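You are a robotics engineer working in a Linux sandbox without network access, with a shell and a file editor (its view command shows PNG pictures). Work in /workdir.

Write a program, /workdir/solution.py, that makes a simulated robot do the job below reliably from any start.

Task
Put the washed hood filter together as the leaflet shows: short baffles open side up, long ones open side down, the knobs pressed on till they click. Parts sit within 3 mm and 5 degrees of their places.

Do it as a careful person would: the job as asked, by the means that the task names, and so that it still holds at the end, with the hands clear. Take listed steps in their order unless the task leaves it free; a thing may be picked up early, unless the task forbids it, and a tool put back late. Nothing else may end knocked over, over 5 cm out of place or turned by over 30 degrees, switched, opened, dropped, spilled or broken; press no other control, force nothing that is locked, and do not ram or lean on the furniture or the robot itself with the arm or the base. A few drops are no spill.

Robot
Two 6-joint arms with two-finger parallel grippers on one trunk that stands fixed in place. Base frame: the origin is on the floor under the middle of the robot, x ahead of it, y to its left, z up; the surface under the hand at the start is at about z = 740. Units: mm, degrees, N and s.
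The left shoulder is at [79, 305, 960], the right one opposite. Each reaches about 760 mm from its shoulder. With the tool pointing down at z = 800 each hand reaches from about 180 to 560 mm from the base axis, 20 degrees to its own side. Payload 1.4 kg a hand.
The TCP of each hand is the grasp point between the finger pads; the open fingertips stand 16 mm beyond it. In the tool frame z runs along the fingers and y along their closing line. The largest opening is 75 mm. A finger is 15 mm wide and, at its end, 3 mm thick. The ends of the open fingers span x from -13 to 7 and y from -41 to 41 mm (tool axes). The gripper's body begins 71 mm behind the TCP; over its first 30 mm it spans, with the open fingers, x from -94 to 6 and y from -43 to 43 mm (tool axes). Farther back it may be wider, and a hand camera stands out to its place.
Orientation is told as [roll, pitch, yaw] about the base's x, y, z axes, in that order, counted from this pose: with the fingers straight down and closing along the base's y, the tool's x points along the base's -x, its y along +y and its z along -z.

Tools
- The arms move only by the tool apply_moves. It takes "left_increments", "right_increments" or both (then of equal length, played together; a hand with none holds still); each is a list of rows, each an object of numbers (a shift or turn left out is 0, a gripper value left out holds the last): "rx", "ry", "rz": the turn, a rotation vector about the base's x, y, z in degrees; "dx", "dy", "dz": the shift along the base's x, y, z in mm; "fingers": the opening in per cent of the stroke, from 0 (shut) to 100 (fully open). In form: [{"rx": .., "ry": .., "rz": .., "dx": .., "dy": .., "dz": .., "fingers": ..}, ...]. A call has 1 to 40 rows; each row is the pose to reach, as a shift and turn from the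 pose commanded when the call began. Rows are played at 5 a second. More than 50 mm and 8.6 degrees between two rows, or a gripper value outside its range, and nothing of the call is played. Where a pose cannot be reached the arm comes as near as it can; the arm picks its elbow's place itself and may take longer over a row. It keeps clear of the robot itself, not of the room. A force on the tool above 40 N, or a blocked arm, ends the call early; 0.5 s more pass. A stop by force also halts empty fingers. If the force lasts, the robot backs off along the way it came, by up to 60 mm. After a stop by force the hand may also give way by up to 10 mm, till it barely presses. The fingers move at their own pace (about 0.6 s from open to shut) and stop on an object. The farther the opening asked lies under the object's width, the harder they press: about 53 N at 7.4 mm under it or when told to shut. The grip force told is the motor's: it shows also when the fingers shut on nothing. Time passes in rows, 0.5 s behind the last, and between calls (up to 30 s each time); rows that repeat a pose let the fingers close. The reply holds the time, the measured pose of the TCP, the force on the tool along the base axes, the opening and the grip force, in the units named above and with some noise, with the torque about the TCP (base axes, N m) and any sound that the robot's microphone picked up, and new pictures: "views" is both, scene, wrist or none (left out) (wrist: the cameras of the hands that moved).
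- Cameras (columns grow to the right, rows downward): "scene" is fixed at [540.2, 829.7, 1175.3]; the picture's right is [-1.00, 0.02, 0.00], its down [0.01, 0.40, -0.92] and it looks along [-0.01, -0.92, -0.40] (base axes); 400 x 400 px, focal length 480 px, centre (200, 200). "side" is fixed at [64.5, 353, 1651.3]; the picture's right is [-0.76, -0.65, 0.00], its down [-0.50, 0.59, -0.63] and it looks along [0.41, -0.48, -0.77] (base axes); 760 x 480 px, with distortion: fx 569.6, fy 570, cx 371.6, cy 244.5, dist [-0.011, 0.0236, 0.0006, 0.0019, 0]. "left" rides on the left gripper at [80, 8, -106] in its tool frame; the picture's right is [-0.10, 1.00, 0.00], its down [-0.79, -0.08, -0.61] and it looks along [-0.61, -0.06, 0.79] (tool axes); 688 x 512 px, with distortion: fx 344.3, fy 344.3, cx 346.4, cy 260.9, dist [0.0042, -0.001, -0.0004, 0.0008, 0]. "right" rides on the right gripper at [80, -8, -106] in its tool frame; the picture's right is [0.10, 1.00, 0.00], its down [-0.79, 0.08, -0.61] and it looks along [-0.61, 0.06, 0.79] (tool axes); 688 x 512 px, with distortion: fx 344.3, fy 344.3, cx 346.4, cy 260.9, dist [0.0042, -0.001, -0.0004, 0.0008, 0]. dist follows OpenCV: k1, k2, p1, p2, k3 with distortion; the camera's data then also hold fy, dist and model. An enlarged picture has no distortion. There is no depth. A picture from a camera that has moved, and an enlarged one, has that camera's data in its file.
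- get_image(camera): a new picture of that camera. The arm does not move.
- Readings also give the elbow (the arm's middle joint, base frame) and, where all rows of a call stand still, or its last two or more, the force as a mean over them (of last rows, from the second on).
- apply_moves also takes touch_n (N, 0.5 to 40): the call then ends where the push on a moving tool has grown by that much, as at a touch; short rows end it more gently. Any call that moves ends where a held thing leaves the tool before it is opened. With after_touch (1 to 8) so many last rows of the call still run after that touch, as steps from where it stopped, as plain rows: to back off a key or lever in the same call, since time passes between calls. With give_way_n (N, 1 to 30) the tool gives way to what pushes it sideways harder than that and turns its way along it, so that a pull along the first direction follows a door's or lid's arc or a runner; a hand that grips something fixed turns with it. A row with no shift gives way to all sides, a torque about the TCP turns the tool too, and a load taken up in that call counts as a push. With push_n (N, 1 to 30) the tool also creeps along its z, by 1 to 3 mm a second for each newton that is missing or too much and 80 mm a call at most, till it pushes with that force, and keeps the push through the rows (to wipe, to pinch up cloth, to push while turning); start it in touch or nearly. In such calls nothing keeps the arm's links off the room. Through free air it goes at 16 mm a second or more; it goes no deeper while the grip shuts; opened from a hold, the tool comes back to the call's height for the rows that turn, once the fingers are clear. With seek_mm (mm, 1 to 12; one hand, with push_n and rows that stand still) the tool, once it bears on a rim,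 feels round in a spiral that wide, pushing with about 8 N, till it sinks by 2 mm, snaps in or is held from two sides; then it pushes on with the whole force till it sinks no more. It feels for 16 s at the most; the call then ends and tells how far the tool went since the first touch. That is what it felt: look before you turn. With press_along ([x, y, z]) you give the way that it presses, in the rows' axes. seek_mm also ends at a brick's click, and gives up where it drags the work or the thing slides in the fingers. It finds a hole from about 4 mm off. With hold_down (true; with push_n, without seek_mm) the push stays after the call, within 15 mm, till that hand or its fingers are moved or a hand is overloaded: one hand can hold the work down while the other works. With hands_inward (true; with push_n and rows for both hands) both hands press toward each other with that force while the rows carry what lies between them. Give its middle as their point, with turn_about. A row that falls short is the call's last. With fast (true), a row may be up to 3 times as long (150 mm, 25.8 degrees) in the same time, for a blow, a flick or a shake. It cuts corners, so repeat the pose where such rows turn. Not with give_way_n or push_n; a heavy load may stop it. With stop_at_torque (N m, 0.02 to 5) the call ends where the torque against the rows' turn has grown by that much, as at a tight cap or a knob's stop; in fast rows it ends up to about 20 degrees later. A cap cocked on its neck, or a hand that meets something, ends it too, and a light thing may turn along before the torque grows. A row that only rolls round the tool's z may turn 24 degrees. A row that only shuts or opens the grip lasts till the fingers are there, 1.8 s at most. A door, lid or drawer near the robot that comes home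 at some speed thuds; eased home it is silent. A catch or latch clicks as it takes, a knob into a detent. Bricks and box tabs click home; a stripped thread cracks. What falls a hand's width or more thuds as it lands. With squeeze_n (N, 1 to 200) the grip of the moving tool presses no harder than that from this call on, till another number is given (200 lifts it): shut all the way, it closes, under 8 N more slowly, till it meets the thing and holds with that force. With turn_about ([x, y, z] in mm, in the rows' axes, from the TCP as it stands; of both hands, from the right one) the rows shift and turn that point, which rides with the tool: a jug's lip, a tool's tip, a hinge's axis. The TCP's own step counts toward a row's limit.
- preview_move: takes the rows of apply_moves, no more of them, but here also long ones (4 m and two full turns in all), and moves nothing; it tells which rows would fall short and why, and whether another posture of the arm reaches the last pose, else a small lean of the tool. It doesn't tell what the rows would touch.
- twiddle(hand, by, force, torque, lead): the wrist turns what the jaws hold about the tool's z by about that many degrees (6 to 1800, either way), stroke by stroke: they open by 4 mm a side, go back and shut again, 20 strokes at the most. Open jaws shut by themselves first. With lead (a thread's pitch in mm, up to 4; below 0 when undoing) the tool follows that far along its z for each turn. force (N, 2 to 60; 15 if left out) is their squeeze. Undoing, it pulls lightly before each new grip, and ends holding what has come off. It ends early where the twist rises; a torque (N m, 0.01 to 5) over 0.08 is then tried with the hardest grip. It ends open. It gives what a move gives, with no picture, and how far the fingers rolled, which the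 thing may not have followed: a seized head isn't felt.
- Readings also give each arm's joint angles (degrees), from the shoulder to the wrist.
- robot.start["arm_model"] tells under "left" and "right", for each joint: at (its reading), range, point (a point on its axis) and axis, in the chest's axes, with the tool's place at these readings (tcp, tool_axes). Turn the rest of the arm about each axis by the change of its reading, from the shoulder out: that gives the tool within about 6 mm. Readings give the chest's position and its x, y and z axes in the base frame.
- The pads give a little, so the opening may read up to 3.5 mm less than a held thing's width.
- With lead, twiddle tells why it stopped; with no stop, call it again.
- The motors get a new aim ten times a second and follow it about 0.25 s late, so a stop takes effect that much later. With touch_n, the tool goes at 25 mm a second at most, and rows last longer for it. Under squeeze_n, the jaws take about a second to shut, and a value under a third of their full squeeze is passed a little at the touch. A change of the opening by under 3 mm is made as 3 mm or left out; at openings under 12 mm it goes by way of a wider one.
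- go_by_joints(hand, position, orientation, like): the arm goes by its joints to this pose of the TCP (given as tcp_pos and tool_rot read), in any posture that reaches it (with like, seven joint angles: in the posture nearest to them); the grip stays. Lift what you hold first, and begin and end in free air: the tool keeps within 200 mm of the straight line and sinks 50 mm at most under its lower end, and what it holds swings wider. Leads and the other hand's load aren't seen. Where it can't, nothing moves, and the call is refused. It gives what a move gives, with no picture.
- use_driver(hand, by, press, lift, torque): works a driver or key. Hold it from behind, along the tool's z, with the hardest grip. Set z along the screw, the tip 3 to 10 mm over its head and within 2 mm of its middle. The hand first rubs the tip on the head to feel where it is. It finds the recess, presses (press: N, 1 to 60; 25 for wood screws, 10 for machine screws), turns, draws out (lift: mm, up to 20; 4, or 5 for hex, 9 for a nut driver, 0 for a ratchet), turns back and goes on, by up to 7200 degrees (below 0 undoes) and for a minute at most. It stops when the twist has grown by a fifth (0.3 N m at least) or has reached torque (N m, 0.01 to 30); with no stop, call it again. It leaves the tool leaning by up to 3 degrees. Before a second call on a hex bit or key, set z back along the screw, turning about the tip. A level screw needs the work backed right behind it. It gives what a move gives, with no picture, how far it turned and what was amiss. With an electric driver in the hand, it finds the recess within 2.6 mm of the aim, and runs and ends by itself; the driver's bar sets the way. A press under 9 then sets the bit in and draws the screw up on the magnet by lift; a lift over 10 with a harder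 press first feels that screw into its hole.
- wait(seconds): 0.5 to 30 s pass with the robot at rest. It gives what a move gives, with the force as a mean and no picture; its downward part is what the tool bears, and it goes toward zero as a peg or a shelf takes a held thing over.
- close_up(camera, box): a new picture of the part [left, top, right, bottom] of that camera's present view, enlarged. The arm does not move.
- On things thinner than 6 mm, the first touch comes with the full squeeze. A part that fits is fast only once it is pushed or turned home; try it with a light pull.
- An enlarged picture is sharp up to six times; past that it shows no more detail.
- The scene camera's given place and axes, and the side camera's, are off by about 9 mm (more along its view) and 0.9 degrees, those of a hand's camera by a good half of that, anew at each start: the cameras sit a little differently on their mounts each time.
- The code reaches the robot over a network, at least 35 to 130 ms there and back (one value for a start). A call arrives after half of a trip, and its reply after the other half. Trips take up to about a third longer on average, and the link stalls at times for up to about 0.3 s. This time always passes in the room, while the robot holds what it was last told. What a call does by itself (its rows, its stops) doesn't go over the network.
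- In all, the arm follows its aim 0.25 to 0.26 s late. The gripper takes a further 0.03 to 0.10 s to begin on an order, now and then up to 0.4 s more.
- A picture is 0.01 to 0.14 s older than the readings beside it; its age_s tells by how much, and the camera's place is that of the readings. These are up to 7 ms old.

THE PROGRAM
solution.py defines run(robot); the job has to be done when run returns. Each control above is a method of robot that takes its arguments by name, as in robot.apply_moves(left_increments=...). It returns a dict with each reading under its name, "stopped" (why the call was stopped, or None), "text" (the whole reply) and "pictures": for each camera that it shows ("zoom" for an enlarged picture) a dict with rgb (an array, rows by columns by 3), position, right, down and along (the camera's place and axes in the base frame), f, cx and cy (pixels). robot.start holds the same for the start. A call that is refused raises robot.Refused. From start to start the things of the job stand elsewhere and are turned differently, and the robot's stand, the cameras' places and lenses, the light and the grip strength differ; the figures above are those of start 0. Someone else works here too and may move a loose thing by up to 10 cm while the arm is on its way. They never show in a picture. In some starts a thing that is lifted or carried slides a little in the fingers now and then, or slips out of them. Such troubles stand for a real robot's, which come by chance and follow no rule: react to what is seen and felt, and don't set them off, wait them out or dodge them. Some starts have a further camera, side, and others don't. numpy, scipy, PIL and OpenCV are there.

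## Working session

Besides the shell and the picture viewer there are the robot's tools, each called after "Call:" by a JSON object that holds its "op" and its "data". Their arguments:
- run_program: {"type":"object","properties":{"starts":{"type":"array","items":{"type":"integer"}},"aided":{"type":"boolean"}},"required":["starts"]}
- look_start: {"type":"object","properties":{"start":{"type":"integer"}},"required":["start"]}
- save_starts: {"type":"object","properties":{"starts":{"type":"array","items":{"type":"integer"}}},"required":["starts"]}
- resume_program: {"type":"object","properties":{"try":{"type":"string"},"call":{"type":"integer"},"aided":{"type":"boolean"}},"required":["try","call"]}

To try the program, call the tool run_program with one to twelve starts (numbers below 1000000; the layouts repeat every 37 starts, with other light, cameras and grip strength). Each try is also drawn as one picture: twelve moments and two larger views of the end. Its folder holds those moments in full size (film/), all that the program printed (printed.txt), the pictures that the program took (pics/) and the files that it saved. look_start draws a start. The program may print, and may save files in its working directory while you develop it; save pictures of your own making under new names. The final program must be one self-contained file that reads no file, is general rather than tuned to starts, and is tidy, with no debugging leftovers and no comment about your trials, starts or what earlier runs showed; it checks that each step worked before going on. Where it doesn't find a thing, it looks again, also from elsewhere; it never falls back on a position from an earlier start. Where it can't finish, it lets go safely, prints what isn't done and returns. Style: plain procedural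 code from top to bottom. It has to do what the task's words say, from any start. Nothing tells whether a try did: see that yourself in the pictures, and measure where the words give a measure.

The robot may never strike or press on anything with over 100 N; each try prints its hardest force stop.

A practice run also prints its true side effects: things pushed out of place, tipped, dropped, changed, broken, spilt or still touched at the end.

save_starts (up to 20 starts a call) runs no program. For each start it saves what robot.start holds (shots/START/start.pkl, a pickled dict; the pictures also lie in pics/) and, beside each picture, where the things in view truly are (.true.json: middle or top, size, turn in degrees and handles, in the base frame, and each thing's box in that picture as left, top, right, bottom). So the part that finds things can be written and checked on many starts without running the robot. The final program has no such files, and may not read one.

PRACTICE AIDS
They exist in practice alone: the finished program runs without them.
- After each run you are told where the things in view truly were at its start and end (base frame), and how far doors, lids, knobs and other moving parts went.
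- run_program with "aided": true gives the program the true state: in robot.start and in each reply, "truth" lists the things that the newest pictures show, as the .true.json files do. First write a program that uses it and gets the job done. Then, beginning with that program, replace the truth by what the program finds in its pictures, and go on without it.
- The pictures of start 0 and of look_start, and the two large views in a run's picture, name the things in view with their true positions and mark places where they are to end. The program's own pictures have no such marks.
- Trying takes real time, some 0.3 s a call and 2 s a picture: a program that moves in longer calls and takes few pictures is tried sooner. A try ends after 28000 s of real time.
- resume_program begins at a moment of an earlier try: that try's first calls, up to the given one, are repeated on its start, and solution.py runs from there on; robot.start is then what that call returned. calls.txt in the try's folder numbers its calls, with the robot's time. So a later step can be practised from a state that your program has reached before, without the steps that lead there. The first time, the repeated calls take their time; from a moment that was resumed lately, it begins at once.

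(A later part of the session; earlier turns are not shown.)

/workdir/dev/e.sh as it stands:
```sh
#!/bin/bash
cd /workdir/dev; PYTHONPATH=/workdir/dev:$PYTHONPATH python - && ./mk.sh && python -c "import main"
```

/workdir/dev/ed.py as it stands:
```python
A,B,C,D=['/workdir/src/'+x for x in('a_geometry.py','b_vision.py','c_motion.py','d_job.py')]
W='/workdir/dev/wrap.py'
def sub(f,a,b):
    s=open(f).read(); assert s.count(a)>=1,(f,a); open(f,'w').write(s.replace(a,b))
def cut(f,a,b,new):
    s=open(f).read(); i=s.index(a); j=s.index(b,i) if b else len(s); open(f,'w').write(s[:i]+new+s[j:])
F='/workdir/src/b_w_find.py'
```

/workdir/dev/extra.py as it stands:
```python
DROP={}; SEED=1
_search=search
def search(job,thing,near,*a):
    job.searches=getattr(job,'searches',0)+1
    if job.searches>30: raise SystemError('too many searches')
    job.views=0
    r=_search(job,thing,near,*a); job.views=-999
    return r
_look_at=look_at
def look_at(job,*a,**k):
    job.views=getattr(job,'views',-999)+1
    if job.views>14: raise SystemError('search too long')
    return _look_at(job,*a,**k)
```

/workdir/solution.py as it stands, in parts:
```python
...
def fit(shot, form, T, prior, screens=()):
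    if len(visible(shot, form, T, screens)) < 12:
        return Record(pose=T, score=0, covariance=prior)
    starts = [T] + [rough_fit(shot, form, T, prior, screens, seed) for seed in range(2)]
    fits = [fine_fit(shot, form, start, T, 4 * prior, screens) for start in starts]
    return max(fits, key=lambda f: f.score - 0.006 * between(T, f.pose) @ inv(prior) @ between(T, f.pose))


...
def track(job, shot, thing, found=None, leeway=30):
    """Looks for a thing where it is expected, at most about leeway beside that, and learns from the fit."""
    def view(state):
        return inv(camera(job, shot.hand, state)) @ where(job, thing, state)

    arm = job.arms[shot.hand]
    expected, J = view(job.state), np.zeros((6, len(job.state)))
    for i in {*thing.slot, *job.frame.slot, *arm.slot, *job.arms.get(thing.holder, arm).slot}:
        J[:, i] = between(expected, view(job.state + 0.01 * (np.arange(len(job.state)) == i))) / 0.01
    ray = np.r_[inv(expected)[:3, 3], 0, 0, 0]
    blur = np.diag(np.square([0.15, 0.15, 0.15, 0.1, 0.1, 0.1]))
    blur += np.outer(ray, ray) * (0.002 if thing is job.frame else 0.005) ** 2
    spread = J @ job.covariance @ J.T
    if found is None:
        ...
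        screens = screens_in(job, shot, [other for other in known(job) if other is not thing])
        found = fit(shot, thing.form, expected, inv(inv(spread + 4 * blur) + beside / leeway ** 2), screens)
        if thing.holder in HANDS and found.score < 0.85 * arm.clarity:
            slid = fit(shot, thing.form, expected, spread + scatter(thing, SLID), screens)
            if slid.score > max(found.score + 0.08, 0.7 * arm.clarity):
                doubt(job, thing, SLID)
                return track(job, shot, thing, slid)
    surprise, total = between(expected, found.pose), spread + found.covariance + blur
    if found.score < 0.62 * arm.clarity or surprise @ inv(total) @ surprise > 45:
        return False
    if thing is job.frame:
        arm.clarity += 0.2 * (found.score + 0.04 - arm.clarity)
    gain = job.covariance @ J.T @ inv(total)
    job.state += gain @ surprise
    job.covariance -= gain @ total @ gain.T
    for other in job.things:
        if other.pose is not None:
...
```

```bash
cd /workdir && awk '$1>=26 && $1<=52' runs/033_start125/trace.txt | cut -c1-170; echo; awk '$1>=118 && $1<=200' runs/033_start121/trace.txt | grep -v settle | cut -c1-150
```

```text
  26      #35 r frame0 ok 0.70 [ 0.1 -0.2 -0.4 -0.  -0.   0.1]
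  26      #36 r long7 ok 0.83 [-0.1 -0.5  1.4  0.5 -0.1 -0. ]
  26      #37 r long8 ok 0.83 [-0.  -0.8  1.3  0.7 -0.1 -1.4]
  26      #38 r long9 ok 0.82 [ 2.2  1.5  0.9  0.7 -0.   0.6]
  26 SURVEY 0 f[612. 108.] s[405. 442.] s[466. 458.] s[529. 467.] s[589. 484.] s[652. 493.] l[ 497. -260.] l[ 559. -252.] l[ 622. -252.] l[ 685. -244.] b[382. 130.] b[430
  26  drag left frame0 at [611.5 108.4 743.6] by [-30.  -1.  -0.] price 0.9
  29      #39 l frame0 ok 0.64 [0.4 1.7 0.3 0.  0.2 0.2]
  30     settle n=1 [0.  0.1 1.1]
  31      #40 l frame0 ok 0.58 [ 0.6  1.9  0.9 -0.  -0.2  0.2]
  33     settle n=2 [ 0.4 -0.3  1.4]
  36     force [-4.  -0.1 -0. ] at [544.3 106.1 767.5] off [ 8.7 -1.6  1.2] F=[-4.6, 4.0, 1.1]
  37     force [-8.  -0.3 -0. ] at [541.6 104.5 768.3] off [ 9.4 -3.1  2. ] F=[9.1, 0.4, 1.2]
  38     force [-12.   -0.4  -0. ] at [537.9 102.4 767.8] off [ 8.3 -5.1  1.5] F=[10.0, 1.5, 2.6]
  39     force [-16.   -0.5  -0. ] at [533.9 100.5 767.5] off [ 8.2 -6.9  1.1] F=[6.0, 3.2, 3.5]
  40     force [-16.   -0.5  -0. ] at [530.9  99.3 767.6] off [ 9.3 -8.   1.2] F=[5.1, 3.5, 3.6]
  41     force [-20.   -0.6  -0. ] at [524.4  95.2 768. ] off [  5.7 -11.9   1.6] F=[13.5, 0.7, -0.9]
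  42     force [-20.   -0.6  -0. ] at [518.9  93.8 768.2] off [  6.9 -13.1   1.9] F=[12.6, 2.2, 4.8]
  43    STOP stopped in row 2 (left hand): the arm was blocked (hand on something outside); the commanded pose is now the measured one
  43     force [-20.   -0.6  -0. ] at [524.7  92.2 773.2] off [ 17.6 -14.5   6.9] F=[-0.9, 1.5, 0.1]
  44     force [0 0 0] at [519.   92.  772.4] off [-5.7 -0.3 -0.8] F=[5.0, -1.9, -1.4]
  45  SEARCH frame0 near [587.6 109.6 743.9]
  46     TRIM left [ 0.  -0.5  0.1 -1.8  1.   0.1]
  47      #41 l frame0 ok 0.71 new
  47   FOUND True [585.6 103.  744.1  -0.1   0.3   2.4]
  47 FILL short [   0.  -104.1    3.5] t=109
  47  pick left short1 at [404.7 441.8 744. ] up=1.00 g=[ 31.3 -16.2  20.8] z=[-5.7  0.  -8.2] price 1.6
  49      #43 l short1 ok 0.80 [-3.  -6.3  0.6 -1.4  0.3  0.5]
  50     settle n=1 [-0.3  0.6  0.6]
  51      #45 l short1 ok 0.82 [-0.3  0.2  0.8 -0.  -0.1 -0. ]

 119      #88 l short2 ok 0.85 [-0.4  1.4 -0.1 -0.8 -0.3  0.1]
 123      #90 l short2 ok 0.86 [ 0.4 -0.5 -0.1 -0.4  0.  -0.1]
 125   picked True w=1.1
 125  put_in short2 to [  0.  104.1   3.5]
 127      #91 l frame0 ok 0.67 [-0.8  0.7  0.2  0.1 -0.   0. ]
 127      #92 l short2* ok 0.82 [ 3.5 -0.9 -2.8 -0.2 -0.6  0.2]
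 129      #93 l frame0 ok 0.65 [ 0.8  0.8  0.5 -0.1 -0.1  0.1]
 129      #94 l short2* ok 0.80 [ 0.4  0.1 -0.6  0.3  0.2  0.1]
 129    lined True [-0.6 -0.8  1.5  0.   0.5  0. ] sd [0.6 0.3 1.  0.6 0.8 0.2]
 131     force [ 0  0 -4] at [521.6 126.5 783.6] off [ 1.3 -1.1  0.3] F=[-4.6, 1.0, 3.9]
 132     force [ 0  0 -4] at [521.2 128.  785. ] off [ 5.  -1.1  1.4] F=[3.4, -2.2, 2.8]
 133     force [ 0  0 -4] at [515.9 128.7 784.8] off [ 3.7 -2.  -0.1] F=[4.8, -2.1, 1.1]
 134     force [ 0  0 -4] at [517.4 128.6 782.6] off [-5.2  1.9 -2.3] F=[-8.7, 2.7, 4.9]
 135     force [ 0  0 -4] at [518.  128.6 782.3] off [-8.7  3.3 -0.3] F=[-2.6, 1.2, 5.1]
 136     force [ 0  0 -4] at [518.3 128.1 781. ] off [-12.4   4.4  -1.3] F=[-5.6, 1.4, 5.2]
 137     force [0 0 0] at [516.8 128.4 782.4] off [-1.5  0.2  1.4] F=[1.4, -0.6, -1.8]
 137    lowered False [-6.7  2.  11.5] F=[1.4, -0.6, -1.8]
 139      #95 l frame0 ok 0.66 [-0.6 -0.4 -0.3  0.1 -0.  -0.1]
 139      #96 l short2* ok 0.81 [-0.   0.2 -0.9  0.4  1.   0.1]
 142      #97 l frame0 ok 0.65 [ 0.9  0.2  0.6 -0.  -0.1  0.2]
 142      #98 l short2* ok 0.82 [ 0.   0.1 -0.4  0.2  0.3  0.1]
 142    lined True [-0.   0.1  3.8  0.2  0.2  0. ] sd [0.6 0.3 0.9 0.6 0.7 0.2]
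 144     force [ 0  0 -4] at [521.7 128.7 784.4] off [ 2.1 -0.1  1. ] F=[3.9, -0.3, 3.8]
 145     force [ 0  0 -4] at [520.7 128.6 785.2] off [ 5.2 -1.6  0.8] F=[6.9, -3.2, 0.9]
 146     force [ 0  0 -4] at [517.5 128.8 784.9] off [ 6.  -3.  -0.3] F=[-4.5, 0.8, 2.8]
 147     force [ 0  0 -4] at [517.8 129.4 782.4] off [-6.5  2.4 -2.5] F=[-9.4, 3.4, 5.6]
 148     force [ 0  0 -4] at [518.  128.7 782. ] off [-10.3   3.1  -0.4] F=[-3.2, 1.3, 6.0]
 149     force [ 0  0 -4] at [521.4 127.8 781.4] off [-11.    3.8  -0.6] F=[5.0, -2.2, 5.8]
 150     force [ 0  0 -4] at [522.7 126.3 779.9] off [-13.7   3.8  -1.4] F=[-4.4, 2.3, 6.6]
 151     force [0 0 0] at [521.  126.9 781. ] off [-1.8  0.6  1. ] F=[5.6, -2.8, -0.9]
 151    lowered False [-1.9 -0.6  9.8] F=[5.6, -2.8, -0.9]
 153      #99 l frame0 ok 0.66 [-0.2 -0.6  0.2  0.  -0.  -0.1]
 153      #100 l short2* ok 0.80 [-0.1  0.  -0.5  0.1  1.2  0. ]
 156      #101 l frame0 ok 0.65 [ 0.4  0.5  0.2 -0.1 -0.1  0.1]
 156      #102 l short2* ok 0.81 [-0.1  0.  -0.1  0.   0.2  0. ]
 156    lined True [-0.3  0.6  2.1  0.2  0.1 -0. ] sd [0.6 0.3 0.9 0.5 0.7 0.2]
 158     force [ 0  0 -4] at [521.2 123.9 783.9] off [ 2.  -1.6  0.8] F=[7.1, -2.7, 2.6]
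 159     force [ 0  0 -4] at [521.5 126.1 784.4] off [ 6.2 -1.   0.5] F=[2.9, -1.6, 3.4]
 160     force [ 0  0 -4] at [517.6 125.9 784.8] off [ 6.3 -2.7  0.5] F=[4.5, -1.6, 2.1]
 161     force [ 0  0 -4] at [518.9 125.6 782. ] off [-5.3  2.  -2.9] F=[-6.7, 2.6, 5.6]
 162     force [ 0  0 -4] at [520.2 125.1 781.5] off [-8.1  3.  -0.5] F=[-3.3, 2.0, 6.4]
 163     force [ 0  0 -4] at [521.5 125.4 780.2] off [-10.7   4.7  -1.2] F=[-3.0, 1.4, 6.6]
 164     force [ 0  0 -4] at [522.4 124.5 779.8] off [-13.9   5.5  -0.4] F=[4.4, -1.3, 5.5]
 165     force [0 0 0] at [521.7 126.5 780.1] off [-0.7  1.9  0.3] F=[-9.0, 3.1, -0.7]
 165    lowered False [-0.8  2.2  9.2] F=[-9.0, 3.1, -0.7]
 167      #103 l frame0 ok 0.66 [-0.2 -0.5  0.1  0.  -0.  -0.1]
 167      #104 l short2* ok 0.83 [-0.2  0.  -0.3 -0.   0.9  0. ]
 170      #105 l frame0 ok 0.65 [ 0.8  1.6 -0.1 -0.1 -0.   0.2]
 170      #106 l short2* ok 0.83 [-0.1  0.1 -0.2  0.1  0.3  0.1]
 170    lined True [-0.9 -0.7  2.3 -0.   0.1 -0. ] sd [0.6 0.3 0.8 0.5 0.7 0.2]
 172     force [ 0  0 -4] at [521.4 125.3 784.2] off [ 2.1 -2.1  0.9] F=[3.9, -1.7, 2.8]
 173     force [ 0  0 -4] at [518.9 127.  784.6] off [ 3.7 -1.8  0.4] F=[3.1, -1.1, 2.5]
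 174     force [ 0  0 -4] at [514.4 128.4 784.7] off [ 3.3 -1.9  0.1] F=[3.2, -1.4, 2.1]
 175     force [ 0  0 -4] at [515.6 128.2 782.9] off [-5.6  1.6 -1.8] F=[-3.2, 1.2, 3.1]
 176     force [ 0  0 -4] at [516.8 127.3 782.1] off [-8.5  2.2 -0.7] F=[-4.1, 1.8, 5.7]
 177     force [ 0  0 -4] at [518.8 126.8 781.4] off [-10.5   3.3  -0.7] F=[-3.1, 0.2, 4.7]
 178     force [ 0  0 -4] at [521.  125.7 780.3] off [-12.3   3.6  -1.1] F=[-8.8, 3.8, 6.7]
 179     force [0 0 0] at [520.7 124.4 781.6] off [-0.3 -1.3  1.3] F=[3.2, -1.2, -1.0]
 179    lowered False [-1.8 -1.7 10.9] F=[3.2, -1.2, -1.0]
 181      #107 l frame0 ok 0.66 [-0.1 -0.1  0.2 -0.  -0.   0. ]
 181      #108 l short2* ok 0.82 [-0.1  0.2 -0.6  0.4  0.7  0.1]
 184      #109 l frame0 ok 0.65 [-0.5 -0.8 -0.  -0.1  0.1 -0.2]
 184      #110 l short2* ok 0.82 [ 0.   0.  -0.1  0.1  0.1  0. ]
 186      #111 l frame0 ok 0.64 [-0.3 -0.5 -0.2 -0.  -0.  -0. ]
 186      #112 l short2* ok 0.82 [-0.   0.  -0.1  0.1  0.1  0. ]
 186    lined True [-0.4  1.1  0.   0.1  0.3  0.2] sd [0.5 0.2 0.7 0.4 0.6 0.2]
 188     force [ 0  0 -4] at [520.2 126.1 784.5] off [ 1.2 -0.2  0.5] F=[4.2, -1.3, 3.1]
 189     force [ 0  0 -4] at [516.9 127.3 785.1] off [ 2.  -0.5  0.6] F=[3.4, -0.9, 2.9]
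 190     force [ 0  0 -4] at [517.7 126.8 783.2] off [-5.7  2.1 -1.8] F=[-5.1, 2.4, 2.4]
 191     force [ 0  0 -4] at [518.6 127.1 782.5] off [-8.9  4.  -0.7] F=[-3.4, 2.1, 4.9]
 192     force [ 0  0 -4] at [520.9 125.2 782. ] off [-10.5   3.6  -0.5] F=[-4.2, 2.1, 4.8]
 193     force [ 0  0 -4] at [525.  126.1 770.1] off [-10.4   6.  -11.8] F=[-3.4, 1.0, -0.2]
 194     force [0 0 0] at [525.4 127.8 770.9] off [0.4 1.7 0.8] F=[4.3, -1.9, -1.3]
 194    lowered True [3.2 2.7 0.1] F=[4.3, -1.9, -1.3]
 197      #113 l frame0 ok 0.63 [ 0.4 -0.7  0.4 -0.  -0.1 -0. ]
 197      #114 l short2 ok 0.87 [-2.7  0.1  2.4  1.6 -0.3 -0.2]
 197   put [ -1.1 104.    4.7   0.5  -0.2  -0.2] lost=False holder=frame
 199      #115 l frame0 ok 0.70 [-0.1  0.9 -1.6  0.1  0.3  0. ]
 199      #116 l short1 ok 0.89 [-0.1  0.1 -0.6  0.1  0.4  0.1]
 199      #117 l short2 ok 0.89 [-0.1 -0.2 -0.3  0.3 -0.2 -0.1]
 199      #118 l short3 ok 0.91 [-0.5 -0.4  0.8  2.8  0.2 -0.1]
 199      #119 l short4 ok 0.87 [ 0.3  0.5 -0.3  1.4  0.3  0. ]
 199      #120 l short5 ok 0.89 [-1.2  0.1  1.4  0.1  0.4 -0. ]
 199 REVIEW short True [-0.5 -0.7  0.5] [-1.1 -0.4  1. ] [ 0.3 -0.8  2.4] [ 0.6 -0.3  1.8] [0.3 0.  2.4]
 199 FILL long [ 0.  78.1  9.6] t=329
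 199  pick right long6 at [ 382.8 -294.4  744. ] up=1.00 g=[-28.8   0.   21.3] z=[ 3.4 -0.  -9.4] price 4.3
```

```bash
cd /workdir && python - <<'X'
import glob,re,numpy as np
np.set_printoptions(precision=1,suppress=True,linewidth=200)
S={}
for d in sorted(glob.glob('runs/02[45]*')+glob.glob('runs/03[123]*')):
    cur=None
    for l in open(d+'/trace.txt'):
        k=re.match(r' *(\d+) +put_in ([a-z]+)\d+ to \[([^\]]*)\]',l)
        if k: cur=(k[2],k[3],[],k[1]); continue
        if 'put_by' in l: cur=None
        k=re.match(r' *(\d+) +lowered (True|False) \[([^\]]*)\]',l)
        if k and cur:
            cur[2].append((k[2][0],np.array(k[3].split(),float)))
            if k[2]=='True':
                S.setdefault(cur[0],[]).append(cur[2][-1][1])
                if len(cur[2])>1: print(d[5:],cur[3],cur[0],cur[1],*[f'{a}{b}' for a,b in cur[2]])
for k,v in S.items(): v=np.array(v); print(k,len(v),v.mean(0),v.std(0))
X
awk '$1>=398 && $1<=425' runs/033_start121/trace.txt | cut -c1-150
```

```text
024_start38 371 bar -88.7  -0.   22.7 F[ 6.3 -0.5  5.7] F[ 7.   5.2 17.8] T[4.  0.1 0.9]
024_start55 61 short   0.  -52.1   3.5 F[11.1 -7.2 15.6] T[-0.9 -1.8  3.3]
024_start55 287 long  -0.  -78.1   9.6 F[ 8.2 -0.4  8.8] F[ 9.8 -3.4  8.7] T[-0.8  1.9  0.7]
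024_start55 366 bar -88.7   0.   22.7 F[ 7.5 -1.7  6. ] F[ 7.3 -1.6 11.5] T[6.4 0.4 4.8]
025_start39 54 short   0.  -52.1   3.5 F[12.2 -6.6 16.1] T[ 0.  -0.2  0.8]
025_start39 298 bar 88.7 -0.  22.7 F[ 9.1  0.2 17.8] F[ 5.5 -1.9  9.5] T[1.1 2.5 3.7]
025_start39 353 bar -88.7  -0.   22.7 F[-2.2  1.8 16.3] T[-0.4 -1.2  0.8]
025_start41 176 long -0.  78.1  9.6 F[-1.1  1.1  8.8] T[ 3.1 -3.5 -1.2]
031_start76 63 short   0.  -52.1   3.5 F[ 9.4 -5.1 15. ] T[-1.1 -1.   2. ]
031_start84 149 long   0.  -78.1   9.6 F[ 3.3 -0.7  8.4] T[ 1.9 -3.6  4.7]
031_start87 260 bar -88.7   0.   22.7 F[ 7.7  2.9 10.9] T[1.6 3.3 4.1]
031_start89 36 short    0.  -104.1    3.5 F[ 4.7 -1.3 23. ] T[ 0.9 -2.2  0.2]
031_start89 104 short 0.  0.  3.5 F[14.4 -6.3 19.6] F[10.3 -5.3 17. ] F[12.5 -2.8 17.3] T[-1.9  0.1  5.8]
032_start112 336 bar 88.7 -0.  22.7 F[ 8.9  1.4 13.9] F[ 5.6  1.9 15.3] T[ 0.  -0.1 -0.4]
032_start115 64 short   0.  -52.1   3.5 F[ 5.4 -4.  21.5] T[ 1.5  0.8 -0.2]
032_start115 303 bar 88.7  0.  22.7 F[ 5.4 -3.1  9. ] T[-0.8 -1.5  1.2]
032_start83 365 bar -88.7   0.   22.7 F[ 6.1 -3.6 10. ] T[ 0.4 -0.6  2.8]
033_start121 125 short   0.  104.1   3.5 F[-6.7  2.  11.5] F[-1.9 -0.6  9.8] F[-0.8  2.2  9.2] F[-1.8 -1.7 10.9] T[3.2 2.7 0.1]
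033_start128 237 bar 88.7 -0.  22.7 F[11.1 -0.6 15.4] T[ 1.8 -0.9  1.8]
033_start129 142 short   0.  104.1   3.5 F[-2.   0.6  9.9] T[ 1.  -0.1  1.5]
short 204 [0.6 0.1 1.7] [1.6 1.4 1.8]
long 175 [ 0.4 -0.1  1.6] [0.9 1.2 1.3]
bar 79 [0.6 0.  2.3] [1.4 1.5 1.5]
 398     force [ 0  0 -4] at [462.2  49.  812.6] off [-0.9  2.1 -3.3] F=[-3.1, 2.9, 1.7]
 399     force [ 0  0 -4] at [463.7  47.5 810.6] off [-3.   2.9 -1.9] F=[-0.7, -0.1, 4.1]
 400     force [0 0 0] at [465.5  49.  811.8] off [1.8 1.5 1.2] F=[-3.8, 2.8, -1.7]
 400    lowered True [2.2 2.3 5.6] F=[-3.8, 2.8, -1.7]
 403      #250 r frame0 ok 0.58 [-0.7 -0.6  0.7  0.1 -0.1  0. ]
 403      #251 r bar11 ok 0.49 [ 3.1 -4.1 -2.5 -1.1  0.  -0. ]
 404   put [-91.2  -1.3  19.2  -0.4   0.8 -89.9] lost=False holder=frame
 406      #252 l frame0 ok 0.73 [-2.4  1.4  1.  -0.4  0.   0.1]
 406      #253 l bar10 ok 0.68 [-0.2  0.2  0.8  0.2 -0.1 -0.3]
 406      #254 l bar11 NO 0.38 [-0.8 -0.7  1.9 -0.8  0.9  0.1]
 409      #255 r frame0 ok 0.75 [-0.  -0.5  1.2  0.  -0.1 -0.1]
 409      #256 r bar11 NO 0.28 [-1.   0.8 -0.5  0.3 -0.   0.2]
 409 REVIEW bar False [-0.3 -0.9  1.1]
 409 FILL bar [-88.7   0.   22.7] t=598
 409  SEARCH bar11 near [463.9  39.9 763.3]
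 412      #257 l frame0 ok 0.61 [-0.8 -1.5  0.4  0.  -0.  -0.2]
 414      #258 l frame0 ok 0.63 [ 0.2 -0.6  0.3 -0.1 -0.  -0.1]
 414   FOUND True [467.5  46.3 767.4   3.4  -3.1 -86. ]
 414  pick left bar11 at [467.5  46.3 767.4] up=1.00 g=[-1.2 -3.2 39.6] z=[ 1.7  4.6 -8.7] price 0.6
 416      #259 l frame0 ok 0.62 [-0.9  1.1 -0.2  0.  -0.3 -0. ]
 416      #260 l bar11 ok 0.59 [ 0.1  0.2 -0.4 -2.5 -0.3 -0.1]
 418     settle n=2 [ 0.2  0.4 -0.2]
 419      #261 l frame0 ok 0.63 [ 0.8  1.7 -0.5  0.   0.1  0.3]
 419      #262 l bar11 ok 0.60 [-1.8 -0.2  1.1 -0.6  0.1  0. ]
 422     settle n=3 [-0.2  0.1 -0. ]
 423   picked True w=5.0
 423  put_in bar11 to [-88.7   0.   22.7]
```

```bash
cd /workdir && cat > dev/rv.py <<'X'
import glob,re,sys,numpy as np
np.set_printoptions(precision=2,suppress=True,linewidth=200)
S={}
for pre in sys.argv[1:]:
 for d in sorted(glob.glob(f'/workdir/runs/{pre}*')):
    cl={'l':.6,'r':.6}; mode=None; buf=[]; z=None
    for l in open(d+'/trace.txt'):
        k=re.match(r' *(\d+) +#\d+ ([lr]) ([a-z]+)(\d+)(\*?) (ok|NO) ([\d.]+) (.*)',l)
        if k:
            if k[3]=='frame':
                if k[6]=='ok': cl[k[2]]+=.2*(float(k[7])+.04-cl[k[2]])
            elif not k[5] and mode:
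                S.setdefault((k[3],mode),[]).append((float(k[7])/cl[k[2]],d[-12:],k[1],k[2],k[3]+k[4],k[6],z if mode=='sight' else ''))
            continue
        k=re.match(r' *\d+ +lowered True \[([^\]]*)\]',l)
        if k and inn: mode='sight'; z=k[1].split()[2]
        elif re.match(r' *\d+ +put \[',l): mode='review' if inn else None
        elif re.match(r' *\d+ +(FILL|REVIEW|pick|SEARCH|drag)',l): mode=None
        if ' put_in ' in l: inn=True
        if ' put_by ' in l: inn=False
for k,v in S.items():
    v.sort(key=lambda x:x[0]); print(k,len(v),np.percentile([x[0] for x in v],[0,5,25,50,100]))
    for x in v[:12 if k[0]=='bar' else 4]: print('    %.2f'%x[0],*x[1:])
X
python dev/rv.py 024 025 031 032 033
```

```text
('short', 'sight') 204 [1.14 1.18 1.26 1.31 1.46]
    1.14 /025_start39 95 l short4 ok 1.5
    1.14 /025_start39 75 l short2 ok 0.8
    1.15 033_start121 45 l short1 ok 1.8
    1.15 033_start125 68 l short1 ok -1.1
('short', 'review') 202 [0.95 1.19 1.25 1.28 1.49]
    0.95 /025_start43 121 l short1 ok 
    1.12 /033_start89 134 r short2 ok 
    1.14 /033_start89 134 r short3 ok 
    1.14 /033_start89 134 r short4 ok 
('long', 'sight') 175 [0.85 0.97 1.07 1.12 1.28]
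    0.85 /032_start89 156 l long7 ok 0.8
    0.86 /031_start89 240 l long7 ok 0.8
    0.86 /033_start89 159 l long7 ok 0.8
    0.94 /025_start52 194 l long6 ok 0.9
('long', 'review') 152 [0.98 1.05 1.13 1.17 1.32]
    0.98 /025_start41 291 r long6 ok 
    0.98 /031_start91 240 r long9 ok 
    0.98 032_start115 294 r long9 ok 
    1.00 033_start130 252 r long9 ok 
('bar', 'sight') 79 [0.71 0.76 0.95 0.99 1.1 ]
    0.71 032_start111 358 l bar10 ok 5.1
    0.72 /025_start47 383 r bar11 ok -0.2
    0.72 /024_start55 432 r bar11 ok 4.8
    0.73 /025_start47 442 r bar11 ok 4.8
    0.76 033_start121 403 r bar11 ok 5.6
    0.86 /031_start93 330 l bar11 ok 3.8
    0.90 033_start130 315 l bar11 ok 3.2
    0.91 032_start116 319 l bar10 ok 1.5
    0.91 032_start115 341 r bar10 ok 1.2
    0.93 032_start123 288 r bar10 ok 2.2
    0.93 032_start112 422 l bar11 ok 1.1
    0.93 032_start112 402 l bar10 ok -0.4
('bar', 'review') 85 [0.42 0.51 0.91 0.99 1.21]
    0.42 033_start121 409 r bar11 NO 
    0.42 /024_start55 435 l bar11 NO 
    0.45 /025_start47 444 l bar11 NO 
    0.51 032_start111 361 r bar10 NO 
    0.51 /025_start47 447 r bar11 NO 
    0.51 /025_start47 386 l bar11 NO 
    0.53 /025_start47 389 r bar11 NO 
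    0.56 /024_start55 438 r bar11 NO 
    0.59 033_start121 406 l bar11 NO 
    0.61 032_start111 364 l bar10 NO 
    0.77 033_start128 305 l bar10 ok 
    0.87 /032_start89 252 l bar11 ok 
('knob', 'review') 1 [1.18 1.18 1.18 1.18 1.18]
    1.18 032_start123 389 l knob14 ok 
```

```bash
cd /workdir && sed -i '1s/.*/DROP=dict(short=.12,long=.15,bar=.25,knob=.2); SEED=7/' dev/extra.py && dev/e.sh <<'X'
from ed import *
sub(B,'''    if found.score < 0.62 * arm.clarity or surprise''','''    least = 0.8 if thing.holder == "frame" else 0.62
    if found.score < least * arm.clarity or surprise''')
sub(B,'''    """Looks for a thing where it is expected, at most about leeway beside that, and learns from the fit."""
''','''    """Looks for a thing where it is expected, at most about leeway beside that, and learns from the fit.

    A part in the frame has to match closely, since one that rests beside its seat still matches in part.
    """
''')
X
tail -14 solution.py | head -3
```

```text
    wrap.go(_Mod(), robot, _run)
DROP=dict(short=.12,long=.15,bar=.25,knob=.2); SEED=7
_search=search
```

Call:
{"op": "run_program", "data": {"starts": [148,150,151,154,156,159,161,162], "aided": true}}

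```text
start 148: the program ran to its end; ended at 827 s after 475 calls; force stops 0; side effects: none; picture: runs/034_start148/film.png
truly, at the start (base frame, mm): filter frame middle [577.0, -61.0, 763.0], turned -90.0 degrees; short baffle middle [380.0, 278.0, 750.0], turned 2.0 degrees; short baffle middle [443.0, 284.0, 750.0], turned 0.0 degrees; short baffle middle [506.0, 281.0, 750.0], turned 2.0 degrees; short baffle middle [569.0, 287.0, 750.0], turned 0.0 degrees; short baffle middle [632.0, 285.0, 750.0], turned 2.0 degrees; long baffle middle [448.0, -390.0, 750.0], turned -13.0 degrees; long baffle middle [511.0, -399.0, 750.0], turned -11.0 degrees; long baffle middle [571.0, -417.0, 750.0], turned -13.0 degrees; long baffle middle [634.0, -426.0, 750.0], turned -11.0 degrees; clamp bar middle [356.0, -54.0, 762.0], turned -85.0 degrees; clamp bar middle [404.0, -50.0, 762.0], turned -85.0 degrees; black snap knob middle [404.0, -296.0, 754.0], turned -102.0 degrees; black snap knob middle [393.0, -349.0, 754.0], turned -102.0 degrees; black snap knob middle [381.0, -401.0, 754.0], turned -102.0 degrees; black snap knob middle [370.0, -454.0, 754.0], turned -102.0 degrees
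truly, at the end (base frame, mm): filter frame middle [578.0, -61.0, 763.0], turned -90.0 degrees; short baffle middle [578.0, -166.0, 754.0], turned -90.0 degrees; short baffle middle [578.0, -113.0, 754.0], turned 90.0 degrees; short baffle middle [578.0, -61.0, 754.0], turned 90.0 degrees; short baffle middle [577.0, -9.0, 754.0], turned 90.0 degrees; short baffle middle [577.0, 43.0, 754.0], turned 90.0 degrees; long baffle middle [577.0, 16.0, 760.0], turned 90.0 degrees; long baffle middle [578.0, -36.0, 760.0], turned 90.0 degrees; long baffle middle [577.0, -88.0, 760.0], turned -90.0 degrees; long baffle middle [577.0, -139.0, 760.0], turned 90.0 degrees; clamp bar middle [666.0, -61.0, 785.0], turned -90.0 degrees; clamp bar middle [489.0, -62.0, 785.0], turned -90.0 degrees; black snap knob middle [489.0, -193.0, 784.0], turned -88.0 degrees; black snap knob middle [666.0, -194.0, 784.0], turned -131.0 degrees; black snap knob middle [489.0, 71.0, 784.0], turned -75.0 degrees; black snap knob middle [666.0, 70.0, 784.0], turned -72.0 degrees
The filter is assembled.
res +++++++++++++++ calls 473 real 1158 in calls 764 cpu 217

start 150: the program ran to its end; ended at 686 s after 412 calls; force stops 0; side effects: none; picture: runs/034_start150/film.png
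truly, at the start (base frame, mm): filter frame middle [538.0, 91.0, 763.0], turned -91.0 degrees; short baffle middle [341.0, 449.0, 750.0], turned 4.0 degrees; short baffle middle [403.0, 456.0, 750.0], turned 2.0 degrees; short baffle middle [466.0, 454.0, 750.0], turned 4.0 degrees; short baffle middle [529.0, 461.0, 750.0], turned 2.0 degrees; short baffle middle [592.0, 460.0, 750.0], turned 4.0 degrees; long baffle middle [453.0, -269.0, 750.0], turned -3.0 degrees; long baffle middle [516.0, -267.0, 750.0], turned -1.0 degrees; long baffle middle [579.0, -274.0, 750.0], turned -3.0 degrees; long baffle middle [642.0, -272.0, 750.0], turned -1.0 degrees; clamp bar middle [308.0, 133.0, 762.0], turned -89.0 degrees; clamp bar middle [356.0, 134.0, 762.0], turned -89.0 degrees; black snap knob middle [393.0, -183.0, 754.0], turned -92.0 degrees; black snap knob middle [391.0, -237.0, 754.0], turned -92.0 degrees; black snap knob middle [389.0, -291.0, 754.0], turned -92.0 degrees; black snap knob middle [387.0, -345.0, 754.0], turned -92.0 degrees
truly, at the end (base frame, mm): filter frame middle [539.0, 91.0, 763.0], turned -91.0 degrees; short baffle middle [535.0, -13.0, 754.0], turned -91.0 degrees; short baffle middle [538.0, 39.0, 754.0], turned -91.0 degrees; short baffle middle [539.0, 91.0, 754.0], turned -91.0 degrees; short baffle middle [540.0, 142.0, 754.0], turned -91.0 degrees; short baffle middle [541.0, 195.0, 754.0], turned -91.0 degrees; long baffle middle [540.0, 169.0, 760.0], turned -92.0 degrees; long baffle middle [539.0, 116.0, 760.0], turned -91.0 degrees; long baffle middle [537.0, 65.0, 760.0], turned -92.0 degrees; long baffle middle [536.0, 14.0, 760.0], turned -91.0 degrees; clamp bar middle [627.0, 88.0, 785.0], turned -92.0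 degrees; clamp bar middle [451.0, 93.0, 785.0], turned -91.0 degrees; black snap knob middle [447.0, -39.0, 784.0], turned -78.0 degrees; black snap knob middle [624.0, -43.0, 784.0], turned -124.0 degrees; black snap knob middle [453.0, 225.0, 784.0], turned 24.0 degrees; black snap knob middle [630.0, 221.0, 784.0], turned -34.0 degrees
The filter is assembled.
res +++++++++++++++ calls 412 real 1025 in calls 709 cpu 139

start 151: the program ran to its end; ended at 1121 s after 595 calls; force stops 0; side effects: none; picture: runs/034_start151/film.png
truly, at the start (base frame, mm): filter frame middle [562.0, 50.0, 763.0], turned -90.0 degrees; short baffle middle [363.0, 388.0, 750.0], turned 3.0 degrees; short baffle middle [426.0, 394.0, 750.0], turned 1.0 degrees; short baffle middle [489.0, 391.0, 750.0], turned 3.0 degrees; short baffle middle [552.0, 397.0, 750.0], turned 1.0 degrees; short baffle middle [615.0, 395.0, 750.0], turned 3.0 degrees; long baffle middle [446.0, -302.0, 750.0], turned -14.0 degrees; long baffle middle [508.0, -313.0, 750.0], turned -12.0 degrees; long baffle middle [569.0, -331.0, 750.0], turned -14.0 degrees; long baffle middle [631.0, -342.0, 750.0], turned -12.0 degrees; clamp bar middle [357.0, 83.0, 762.0], turned -90.0 degrees; clamp bar middle [405.0, 83.0, 762.0], turned -90.0 degrees; black snap knob middle [404.0, -206.0, 754.0], turned -103.0 degrees; black snap knob middle [392.0, -259.0, 754.0], turned -103.0 degrees; black snap knob middle [379.0, -311.0, 754.0], turned -103.0 degrees; black snap knob middle [367.0, -364.0, 754.0], turned -103.0 degrees
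truly, at the end (base frame, mm): filter frame middle [562.0, 50.0, 763.0], turned -90.0 degrees; short baffle middle [562.0, -54.0, 754.0], turned -90.0 degrees; short baffle middle [562.0, -2.0, 754.0], turned -90.0 degrees; short baffle middle [563.0, 49.0, 754.0], turned -90.0 degrees; short baffle middle [563.0, 102.0, 754.0], turned -90.0 degrees; short baffle middle [562.0, 154.0, 754.0], turned -90.0 degrees; long baffle middle [563.0, 128.0, 760.0], turned -90.0 degrees; long baffle middle [562.0, 76.0, 760.0], turned -90.0 degrees; long baffle middle [562.0, 25.0, 760.0], turned -90.0 degrees; long baffle middle [562.0, -28.0, 760.0], turned -90.0 degrees; clamp bar middle [651.0, 50.0, 785.0], turned -90.0 degrees; clamp bar middle [474.0, 49.0, 785.0], turned -90.0 degrees; black snap knob middle [474.0, -82.0, 784.0], turned -90.0 degrees; black snap knob middle [651.0, -82.0, 784.0], turned -135.0 degrees; black snap knob middle [474.0, 182.0, 784.0], turned -121.0 degrees; black snap knob middle [651.0, 182.0, 784.0], turned -40.0 degrees
The filter is assembled.
res +++++++++++++++ calls 591 real 1625 in calls 1114 cpu 325

start 154: the program ran to its end; ended at 911 s after 518 calls; force stops 0; side effects: none; picture: runs/034_start154/film.png
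truly, at the start (base frame, mm): filter frame middle [531.0, 44.0, 763.0], turned -87.0 degrees; short baffle middle [336.0, 425.0, 750.0], turned -5.0 degrees; short baffle middle [400.0, 422.0, 750.0], turned -7.0 degrees; short baffle middle [462.0, 411.0, 750.0], turned -5.0 degrees; short baffle middle [525.0, 409.0, 750.0], turned -7.0 degrees; short baffle middle [587.0, 398.0, 750.0], turned -5.0 degrees; long baffle middle [370.0, -307.0, 750.0], turned -4.0 degrees; long baffle middle [433.0, -306.0, 750.0], turned -2.0 degrees; long baffle middle [496.0, -313.0, 750.0], turned -4.0 degrees; long baffle middle [559.0, -312.0, 750.0], turned -2.0 degrees; clamp bar middle [317.0, 57.0, 762.0], turned -89.0 degrees; clamp bar middle [365.0, 58.0, 762.0], turned -89.0 degrees; black snap knob middle [311.0, -221.0, 754.0], turned -93.0 degrees; black snap knob middle [308.0, -275.0, 754.0], turned -93.0 degrees; black snap knob middle [306.0, -329.0, 754.0], turned -93.0 degrees; black snap knob middle [303.0, -383.0, 754.0], turned -93.0 degrees
truly, at the end (base frame, mm): filter frame middle [531.0, 44.0, 763.0], turned -87.0 degrees; short baffle middle [537.0, -60.0, 754.0], turned -87.0 degrees; short baffle middle [535.0, -7.0, 754.0], turned -87.0 degrees; short baffle middle [532.0, 43.0, 754.0], turned -87.0 degrees; short baffle middle [530.0, 96.0, 754.0], turned -87.0 degrees; short baffle middle [525.0, 148.0, 754.0], turned 93.0 degrees; long baffle middle [527.0, 122.0, 760.0], turned -87.0 degrees; long baffle middle [530.0, 70.0, 760.0], turned -87.0 degrees; long baffle middle [533.0, 18.0, 760.0], turned -87.0 degrees; long baffle middle [536.0, -34.0, 760.0], turned -87.0 degrees; clamp bar middle [620.0, 49.0, 785.0], turned -87.0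 degrees; clamp bar middle [443.0, 40.0, 785.0], turned -87.0 degrees; black snap knob middle [450.0, -92.0, 784.0], turned 126.0 degrees; black snap knob middle [627.0, -83.0, 784.0], turned -150.0 degrees; black snap knob middle [436.0, 171.0, 784.0], turned -106.0 degrees; black snap knob middle [613.0, 180.0, 784.0], turned -61.0 degrees
The filter is assembled.
res +++++++++++++++ calls 514 real 1353 in calls 908 cpu 242

start 156: the program ran to its end; ended at 701 s after 399 calls; force stops 0; side effects: none; picture: runs/034_start156/film.png
truly, at the start (base frame, mm): filter frame middle [570.0, 47.0, 763.0], turned -89.0 degrees; short baffle middle [362.0, 387.0, 750.0], turned -3.0 degrees; short baffle middle [425.0, 387.0, 750.0], turned -5.0 degrees; short baffle middle [487.0, 379.0, 750.0], turned -3.0 degrees; short baffle middle [550.0, 379.0, 750.0], turned -5.0 degrees; short baffle middle [613.0, 371.0, 750.0], turned -3.0 degrees; long baffle middle [435.0, -305.0, 750.0], turned -7.0 degrees; long baffle middle [498.0, -308.0, 750.0], turned -5.0 degrees; long baffle middle [560.0, -319.0, 750.0], turned -7.0 degrees; long baffle middle [623.0, -322.0, 750.0], turned -5.0 degrees; clamp bar middle [357.0, 33.0, 762.0], turned -90.0 degrees; clamp bar middle [405.0, 33.0, 762.0], turned -90.0 degrees; black snap knob middle [381.0, -216.0, 754.0], turned -96.0 degrees; black snap knob middle [375.0, -270.0, 754.0], turned -96.0 degrees; black snap knob middle [369.0, -323.0, 754.0], turned -96.0 degrees; black snap knob middle [363.0, -377.0, 754.0], turned -96.0 degrees
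truly, at the end (base frame, mm): filter frame middle [570.0, 47.0, 763.0], turned -89.0 degrees; short baffle middle [571.0, -57.0, 754.0], turned -89.0 degrees; short baffle middle [570.0, -6.0, 754.0], turned -89.0 degrees; short baffle middle [571.0, 46.0, 754.0], turned -89.0 degrees; short baffle middle [570.0, 98.0, 754.0], turned -89.0 degrees; short baffle middle [569.0, 151.0, 754.0], turned -89.0 degrees; long baffle middle [568.0, 125.0, 760.0], turned -89.0 degrees; long baffle middle [569.0, 73.0, 760.0], turned -89.0 degrees; long baffle middle [570.0, 21.0, 760.0], turned -89.0 degrees; long baffle middle [572.0, -31.0, 760.0], turned -89.0 degrees; clamp bar middle [658.0, 49.0, 785.0], turned -89.0 degrees; clamp bar middle [482.0, 46.0, 785.0], turned -89.0 degrees; black snap knob middle [483.0, -87.0, 784.0], turned -80.0 degrees; black snap knob middle [660.0, -84.0, 784.0], turned -21.0 degrees; black snap knob middle [480.0, 177.0, 784.0], turned 10.0 degrees; black snap knob middle [657.0, 180.0, 784.0], turned -19.0 degrees
The filter is assembled.
res +++++++++++++++ calls 399 real 1044 in calls 740 cpu 144

start 159: the program ran to its end; ended at 1007 s after 488 calls; force stops 0; side effects: none; picture: runs/034_start159/film.png
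truly, at the start (base frame, mm): filter frame middle [604.0, 31.0, 763.0], turned -86.0 degrees; short baffle middle [370.0, 383.0, 750.0], turned 0.0 degrees; short baffle middle [433.0, 386.0, 750.0], turned -2.0 degrees; short baffle middle [496.0, 380.0, 750.0], turned 0.0 degrees; short baffle middle [559.0, 383.0, 750.0], turned -2.0 degrees; short baffle middle [622.0, 377.0, 750.0], turned 0.0 degrees; long baffle middle [461.0, -280.0, 750.0], turned 2.0 degrees; long baffle middle [524.0, -272.0, 750.0], turned 4.0 degrees; long baffle middle [587.0, -272.0, 750.0], turned 2.0 degrees; long baffle middle [649.0, -264.0, 750.0], turned 4.0 degrees; clamp bar middle [340.0, 47.0, 762.0], turned -89.0 degrees; clamp bar middle [388.0, 48.0, 762.0], turned -89.0 degrees; black snap knob middle [393.0, -201.0, 754.0], turned -87.0 degrees; black snap knob middle [396.0, -255.0, 754.0], turned -87.0 degrees; black snap knob middle [400.0, -309.0, 754.0], turned -87.0 degrees; black snap knob middle [403.0, -362.0, 754.0], turned -87.0 degrees
truly, at the end (base frame, mm): filter frame middle [593.0, 27.0, 763.0], turned -86.0 degrees; short baffle middle [602.0, -77.0, 754.0], turned -86.0 degrees; short baffle middle [597.0, -25.0, 754.0], turned -86.0 degrees; short baffle middle [592.0, 28.0, 754.0], turned -86.0 degrees; short baffle middle [589.0, 79.0, 754.0], turned -86.0 degrees; short baffle middle [585.0, 131.0, 754.0], turned -86.0 degrees; long baffle middle [587.0, 105.0, 760.0], turned -86.0 degrees; long baffle middle [591.0, 54.0, 760.0], turned 94.0 degrees; long baffle middle [594.0, 1.0, 760.0], turned -86.0 degrees; long baffle middle [598.0, -50.0, 760.0], turned 95.0 degrees; clamp bar middle [682.0, 34.0, 785.0], turned -86.0 degrees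; clamp bar middle [504.0, 21.0, 785.0], turned -86.0 degrees; black snap knob middle [671.0, 166.0, 784.0], turned -37.0 degrees; black snap knob middle [529.0, 20.0, 771.0], turned 148.0 degrees; black snap knob middle [400.0, -309.0, 754.0], turned -87.0 degrees; black snap knob middle [403.0, -362.0, 754.0], turned -87.0 degrees
*a,**k)
  File "solution.py", line 1613, in fill
    if thing.lost and not search(job, thing, thing.pose[:3, 3]):
                          ~~~~~~^^^^^^^^^^^^^^^^^^^^^^^^^^^^^^^
  File "/workdir/dev/wrap.py", line 33, in g
    r=f(*a,**k)
  File "solution.py", line 1694, in search
    r=_search(job,thing,near,*a); job.views=-999
  File "solution.py", line 1323, in search
    shot = look_at(job, hand, point)
  File "solution.py", line 1699, in look_at
    if job.views>14: raise SystemError('search too long')
                     ^^^^^^^^^^^^^^^^^^^^^^^^^^^^^^^^^^^^
SystemError: search too long

res ++++++++++++ calls 486 real 1410 in calls 905 cpu 315

start 161: the program ran to its end; ended at 786 s after 448 calls; force stops 0; side effects: none; picture: runs/034_start161/film.png
truly, at the start (base frame, mm): filter frame middle [526.0, 11.0, 763.0], turned -86.0 degrees; short baffle middle [349.0, 328.0, 750.0], turned 10.0 degrees; short baffle middle [411.0, 342.0, 750.0], turned 8.0 degrees; short baffle middle [473.0, 348.0, 750.0], turned 10.0 degrees; short baffle middle [535.0, 362.0, 750.0], turned 8.0 degrees; short baffle middle [598.0, 368.0, 750.0], turned 10.0 degrees; long baffle middle [396.0, -365.0, 750.0], turned -9.0 degrees; long baffle middle [459.0, -370.0, 750.0], turned -7.0 degrees; long baffle middle [521.0, -383.0, 750.0], turned -9.0 degrees; long baffle middle [584.0, -388.0, 750.0], turned -7.0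 degrees; clamp bar middle [307.0, 10.0, 762.0], turned -91.0 degrees; clamp bar middle [355.0, 9.0, 762.0], turned -91.0 degrees; black snap knob middle [345.0, -274.0, 754.0], turned -98.0 degrees; black snap knob middle [338.0, -328.0, 754.0], turned -98.0 degrees; black snap knob middle [330.0, -381.0, 754.0], turned -98.0 degrees; black snap knob middle [323.0, -435.0, 754.0], turned -98.0 degrees
truly, at the end (base frame, mm): filter frame middle [526.0, 11.0, 763.0], turned -86.0 degrees; short baffle middle [534.0, -93.0, 754.0], turned 94.0 degrees; short baffle middle [530.0, -41.0, 754.0], turned 94.0 degrees; short baffle middle [527.0, 10.0, 754.0], turned 94.0 degrees; short baffle middle [523.0, 63.0, 754.0], turned 94.0 degrees; short baffle middle [518.0, 114.0, 754.0], turned 95.0 degrees; long baffle middle [520.0, 89.0, 760.0], turned 94.0 degrees; long baffle middle [524.0, 37.0, 760.0], turned 94.0 degrees; long baffle middle [528.0, -15.0, 760.0], turned 95.0 degrees; long baffle middle [532.0, -66.0, 760.0], turned 94.0 degrees; clamp bar middle [615.0, 17.0, 785.0], turned -86.0 degrees; clamp bar middle [439.0, 4.0, 785.0], turned -86.0 degrees; black snap knob middle [448.0, -128.0, 784.0], turned -80.0 degrees; black snap knob middle [625.0, -114.0, 784.0], turned -5.0 degrees; black snap knob middle [428.0, 136.0, 784.0], turned 26.0 degrees; black snap knob middle [604.0, 149.0, 784.0], turned -4.0 degrees
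The filter is assembled.
res +++++++++++++++ calls 447 real 1130 in calls 733 cpu 214

start 162: the program ran to its end; ended at 1436 s after 698 calls; force stops 0; side effects: none; picture: runs/034_start162/film.png
truly, at the start (base frame, mm): filter frame middle [623.0, 96.0, 763.0], turned -89.0 degrees; short baffle middle [423.0, 432.0, 750.0], turned 12.0 degrees; short baffle middle [484.0, 448.0, 750.0], turned 10.0 degrees; short baffle middle [547.0, 456.0, 750.0], turned 12.0 degrees; short baffle middle [608.0, 472.0, 750.0], turned 10.0 degrees; short baffle middle [670.0, 480.0, 750.0], turned 12.0 degrees; long baffle middle [504.0, -270.0, 750.0], turned 2.0 degrees; long baffle middle [567.0, -263.0, 750.0], turned 4.0 degrees; long baffle middle [630.0, -264.0, 750.0], turned 2.0 degrees; long baffle middle [692.0, -257.0, 750.0], turned 4.0 degrees; clamp bar middle [394.0, 121.0, 762.0], turned -88.0 degrees; clamp bar middle [442.0, 123.0, 762.0], turned -88.0 degrees; black snap knob middle [437.0, -191.0, 754.0], turned -87.0 degrees; black snap knob middle [439.0, -245.0, 754.0], turned -87.0 degrees; black snap knob middle [442.0, -299.0, 754.0], turned -87.0 degrees; black snap knob middle [445.0, -353.0, 754.0], turned -87.0 degrees
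truly, at the end (base frame, mm): filter frame middle [602.0, 126.0, 763.0], turned -95.0 degrees; short baffle middle [593.0, 22.0, 754.0], turned -95.0 degrees; short baffle middle [598.0, 73.0, 754.0], turned -95.0 degrees; short baffle middle [602.0, 125.0, 754.0], turned -95.0 degrees; short baffle middle [607.0, 177.0, 754.0], turned -95.0 degrees; short baffle middle [611.0, 229.0, 754.0], turned -95.0 degrees; long baffle middle [608.0, 203.0, 760.0], turned -95.0 degrees; long baffle middle [599.0, 100.0, 760.0], turned -96.0 degrees; long baffle middle [584.0, -74.0, 746.0], turned 89.0 degrees; long baffle middle [595.0, 48.0, 760.0], turned -96.0 degrees; clamp bar middle [690.0, 118.0, 785.0], turned -95.0 degrees; clamp bar middle [514.0, 134.0, 785.0], turned -95.0 degrees; black snap knob middle [702.0, 249.0, 784.0], turned -70.0 degrees; black snap knob middle [526.0, 265.0, 784.0], turned -33.0 degrees; black snap knob middle [678.0, -14.0, 784.0], turned -34.0 degrees; black snap knob middle [502.0, 3.0, 784.0], turned -49.0 degrees
The filter is assembled.
res +++++++++++++++ calls 696 real 2142 in calls 1440 cpu 481
```

```bash
cd /workdir; for d in runs/034_start*; do echo "== $d"; grep -E "pressed False|picked False|lined False|lowered False|STOP|TEXT [^h]|INJECT|REVIEW.*False" $d/trace.txt | cut -c1-130 | head -16; done
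```

```text
== runs/034_start148
 158    INJECT row 12 of 25
 159    STOP injected: the held thing left the tool
 197    INJECT row 16 of 26
 198    STOP injected: the held thing left the tool
== runs/034_start150
== runs/034_start151
  72    lowered False [-1.4  1.5 13.2] F=[6.2, -5.2, -2.0]
  85   picked False w=21.8
 155    INJECT row 6 of 25
 156    STOP injected: the held thing left the tool
 253    INJECT row 23 of 23
 254    STOP injected: the held thing left the tool
 325    INJECT row 5 of 17
 326    STOP injected: the held thing left the tool
 380    lowered False [ 3.8 -4.   7.8] F=[-4.8, 4.2, -2.5]
 448    INJECT row 15 of 24
 449    STOP injected: the held thing left the tool
== runs/034_start154
 143    INJECT row 28 of 28
 144    STOP injected: the held thing left the tool
 159   picked False w=41.4
 213    INJECT row 24 of 24
 214    STOP injected: the held thing left the tool
 361    INJECT row 16 of 19
 362    STOP injected: the held thing left the tool
 455    INJECT row 15 of 15
 456    STOP injected: the held thing left the tool
== runs/034_start156
== runs/034_start159
 107   picked False w=21.8
 255    INJECT row 24 of 24
 256    STOP injected: the held thing left the tool
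 438    INJECT row 19 of 24
 439    STOP injected: the held thing left the tool
== runs/034_start161
 277    INJECT row 7 of 11
 278    STOP injected: the held thing left the tool
== runs/034_start162
  42    STOP stopped in row 2 (left hand): the arm was blocked (hand on something outside); the commanded pose is now the measured
  60    STOP stopped in row 2 (left hand): the arm was blocked (hand on something outside); the commanded pose is now the measured
 160    lowered False [14.8  0.9 13.1] F=[-10.5, 2.7, 0.1]
 248   picked False w=51.2
 349    INJECT row 22 of 28
 350    STOP injected: the held thing left the tool
 364   picked False w=41.6
 389    TEXT right hand out of reach, approached as far as the arm can: row 6 (row 6: joint 4, 6 at its end (1 is at the shoulder)
 406    TEXT right hand out of reach, approached as far as the arm can: row 3 (row 3: joint 4, 6 at its end (1 is at the shoulder)
 413    TEXT right hand out of reach, approached as far as the arm can: row 2 (row 2: joint 4, 6 at its end (1 is at the shoulder)
 418    TEXT right hand out of reach, approached as far as the arm can: row 1 (row 1: joint 4, 6 at its end (1 is at the shoulder)
 427    TEXT right hand out of reach, approached as far as the arm can: row 2 (row 2: joint 4, 6 at its end (1 is at the shoulder)
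 428    TEXT right hand out of reach, approached as far as the arm can: row 3 (row 3: joint 4, 6 at its end (1 is at the shoulder)
 429    TEXT right hand out of reach, approached as far as the arm can: row 2 (row 2: joint 4, 6 at its end (1 is at the shoulder)
 447    lined False [-3.3 -0.6  9.5 -0.1  0.2 -0.4] sd [3.1 1.4 3.  1.4 3.  1.3]
 556   picked False w=41.9
```

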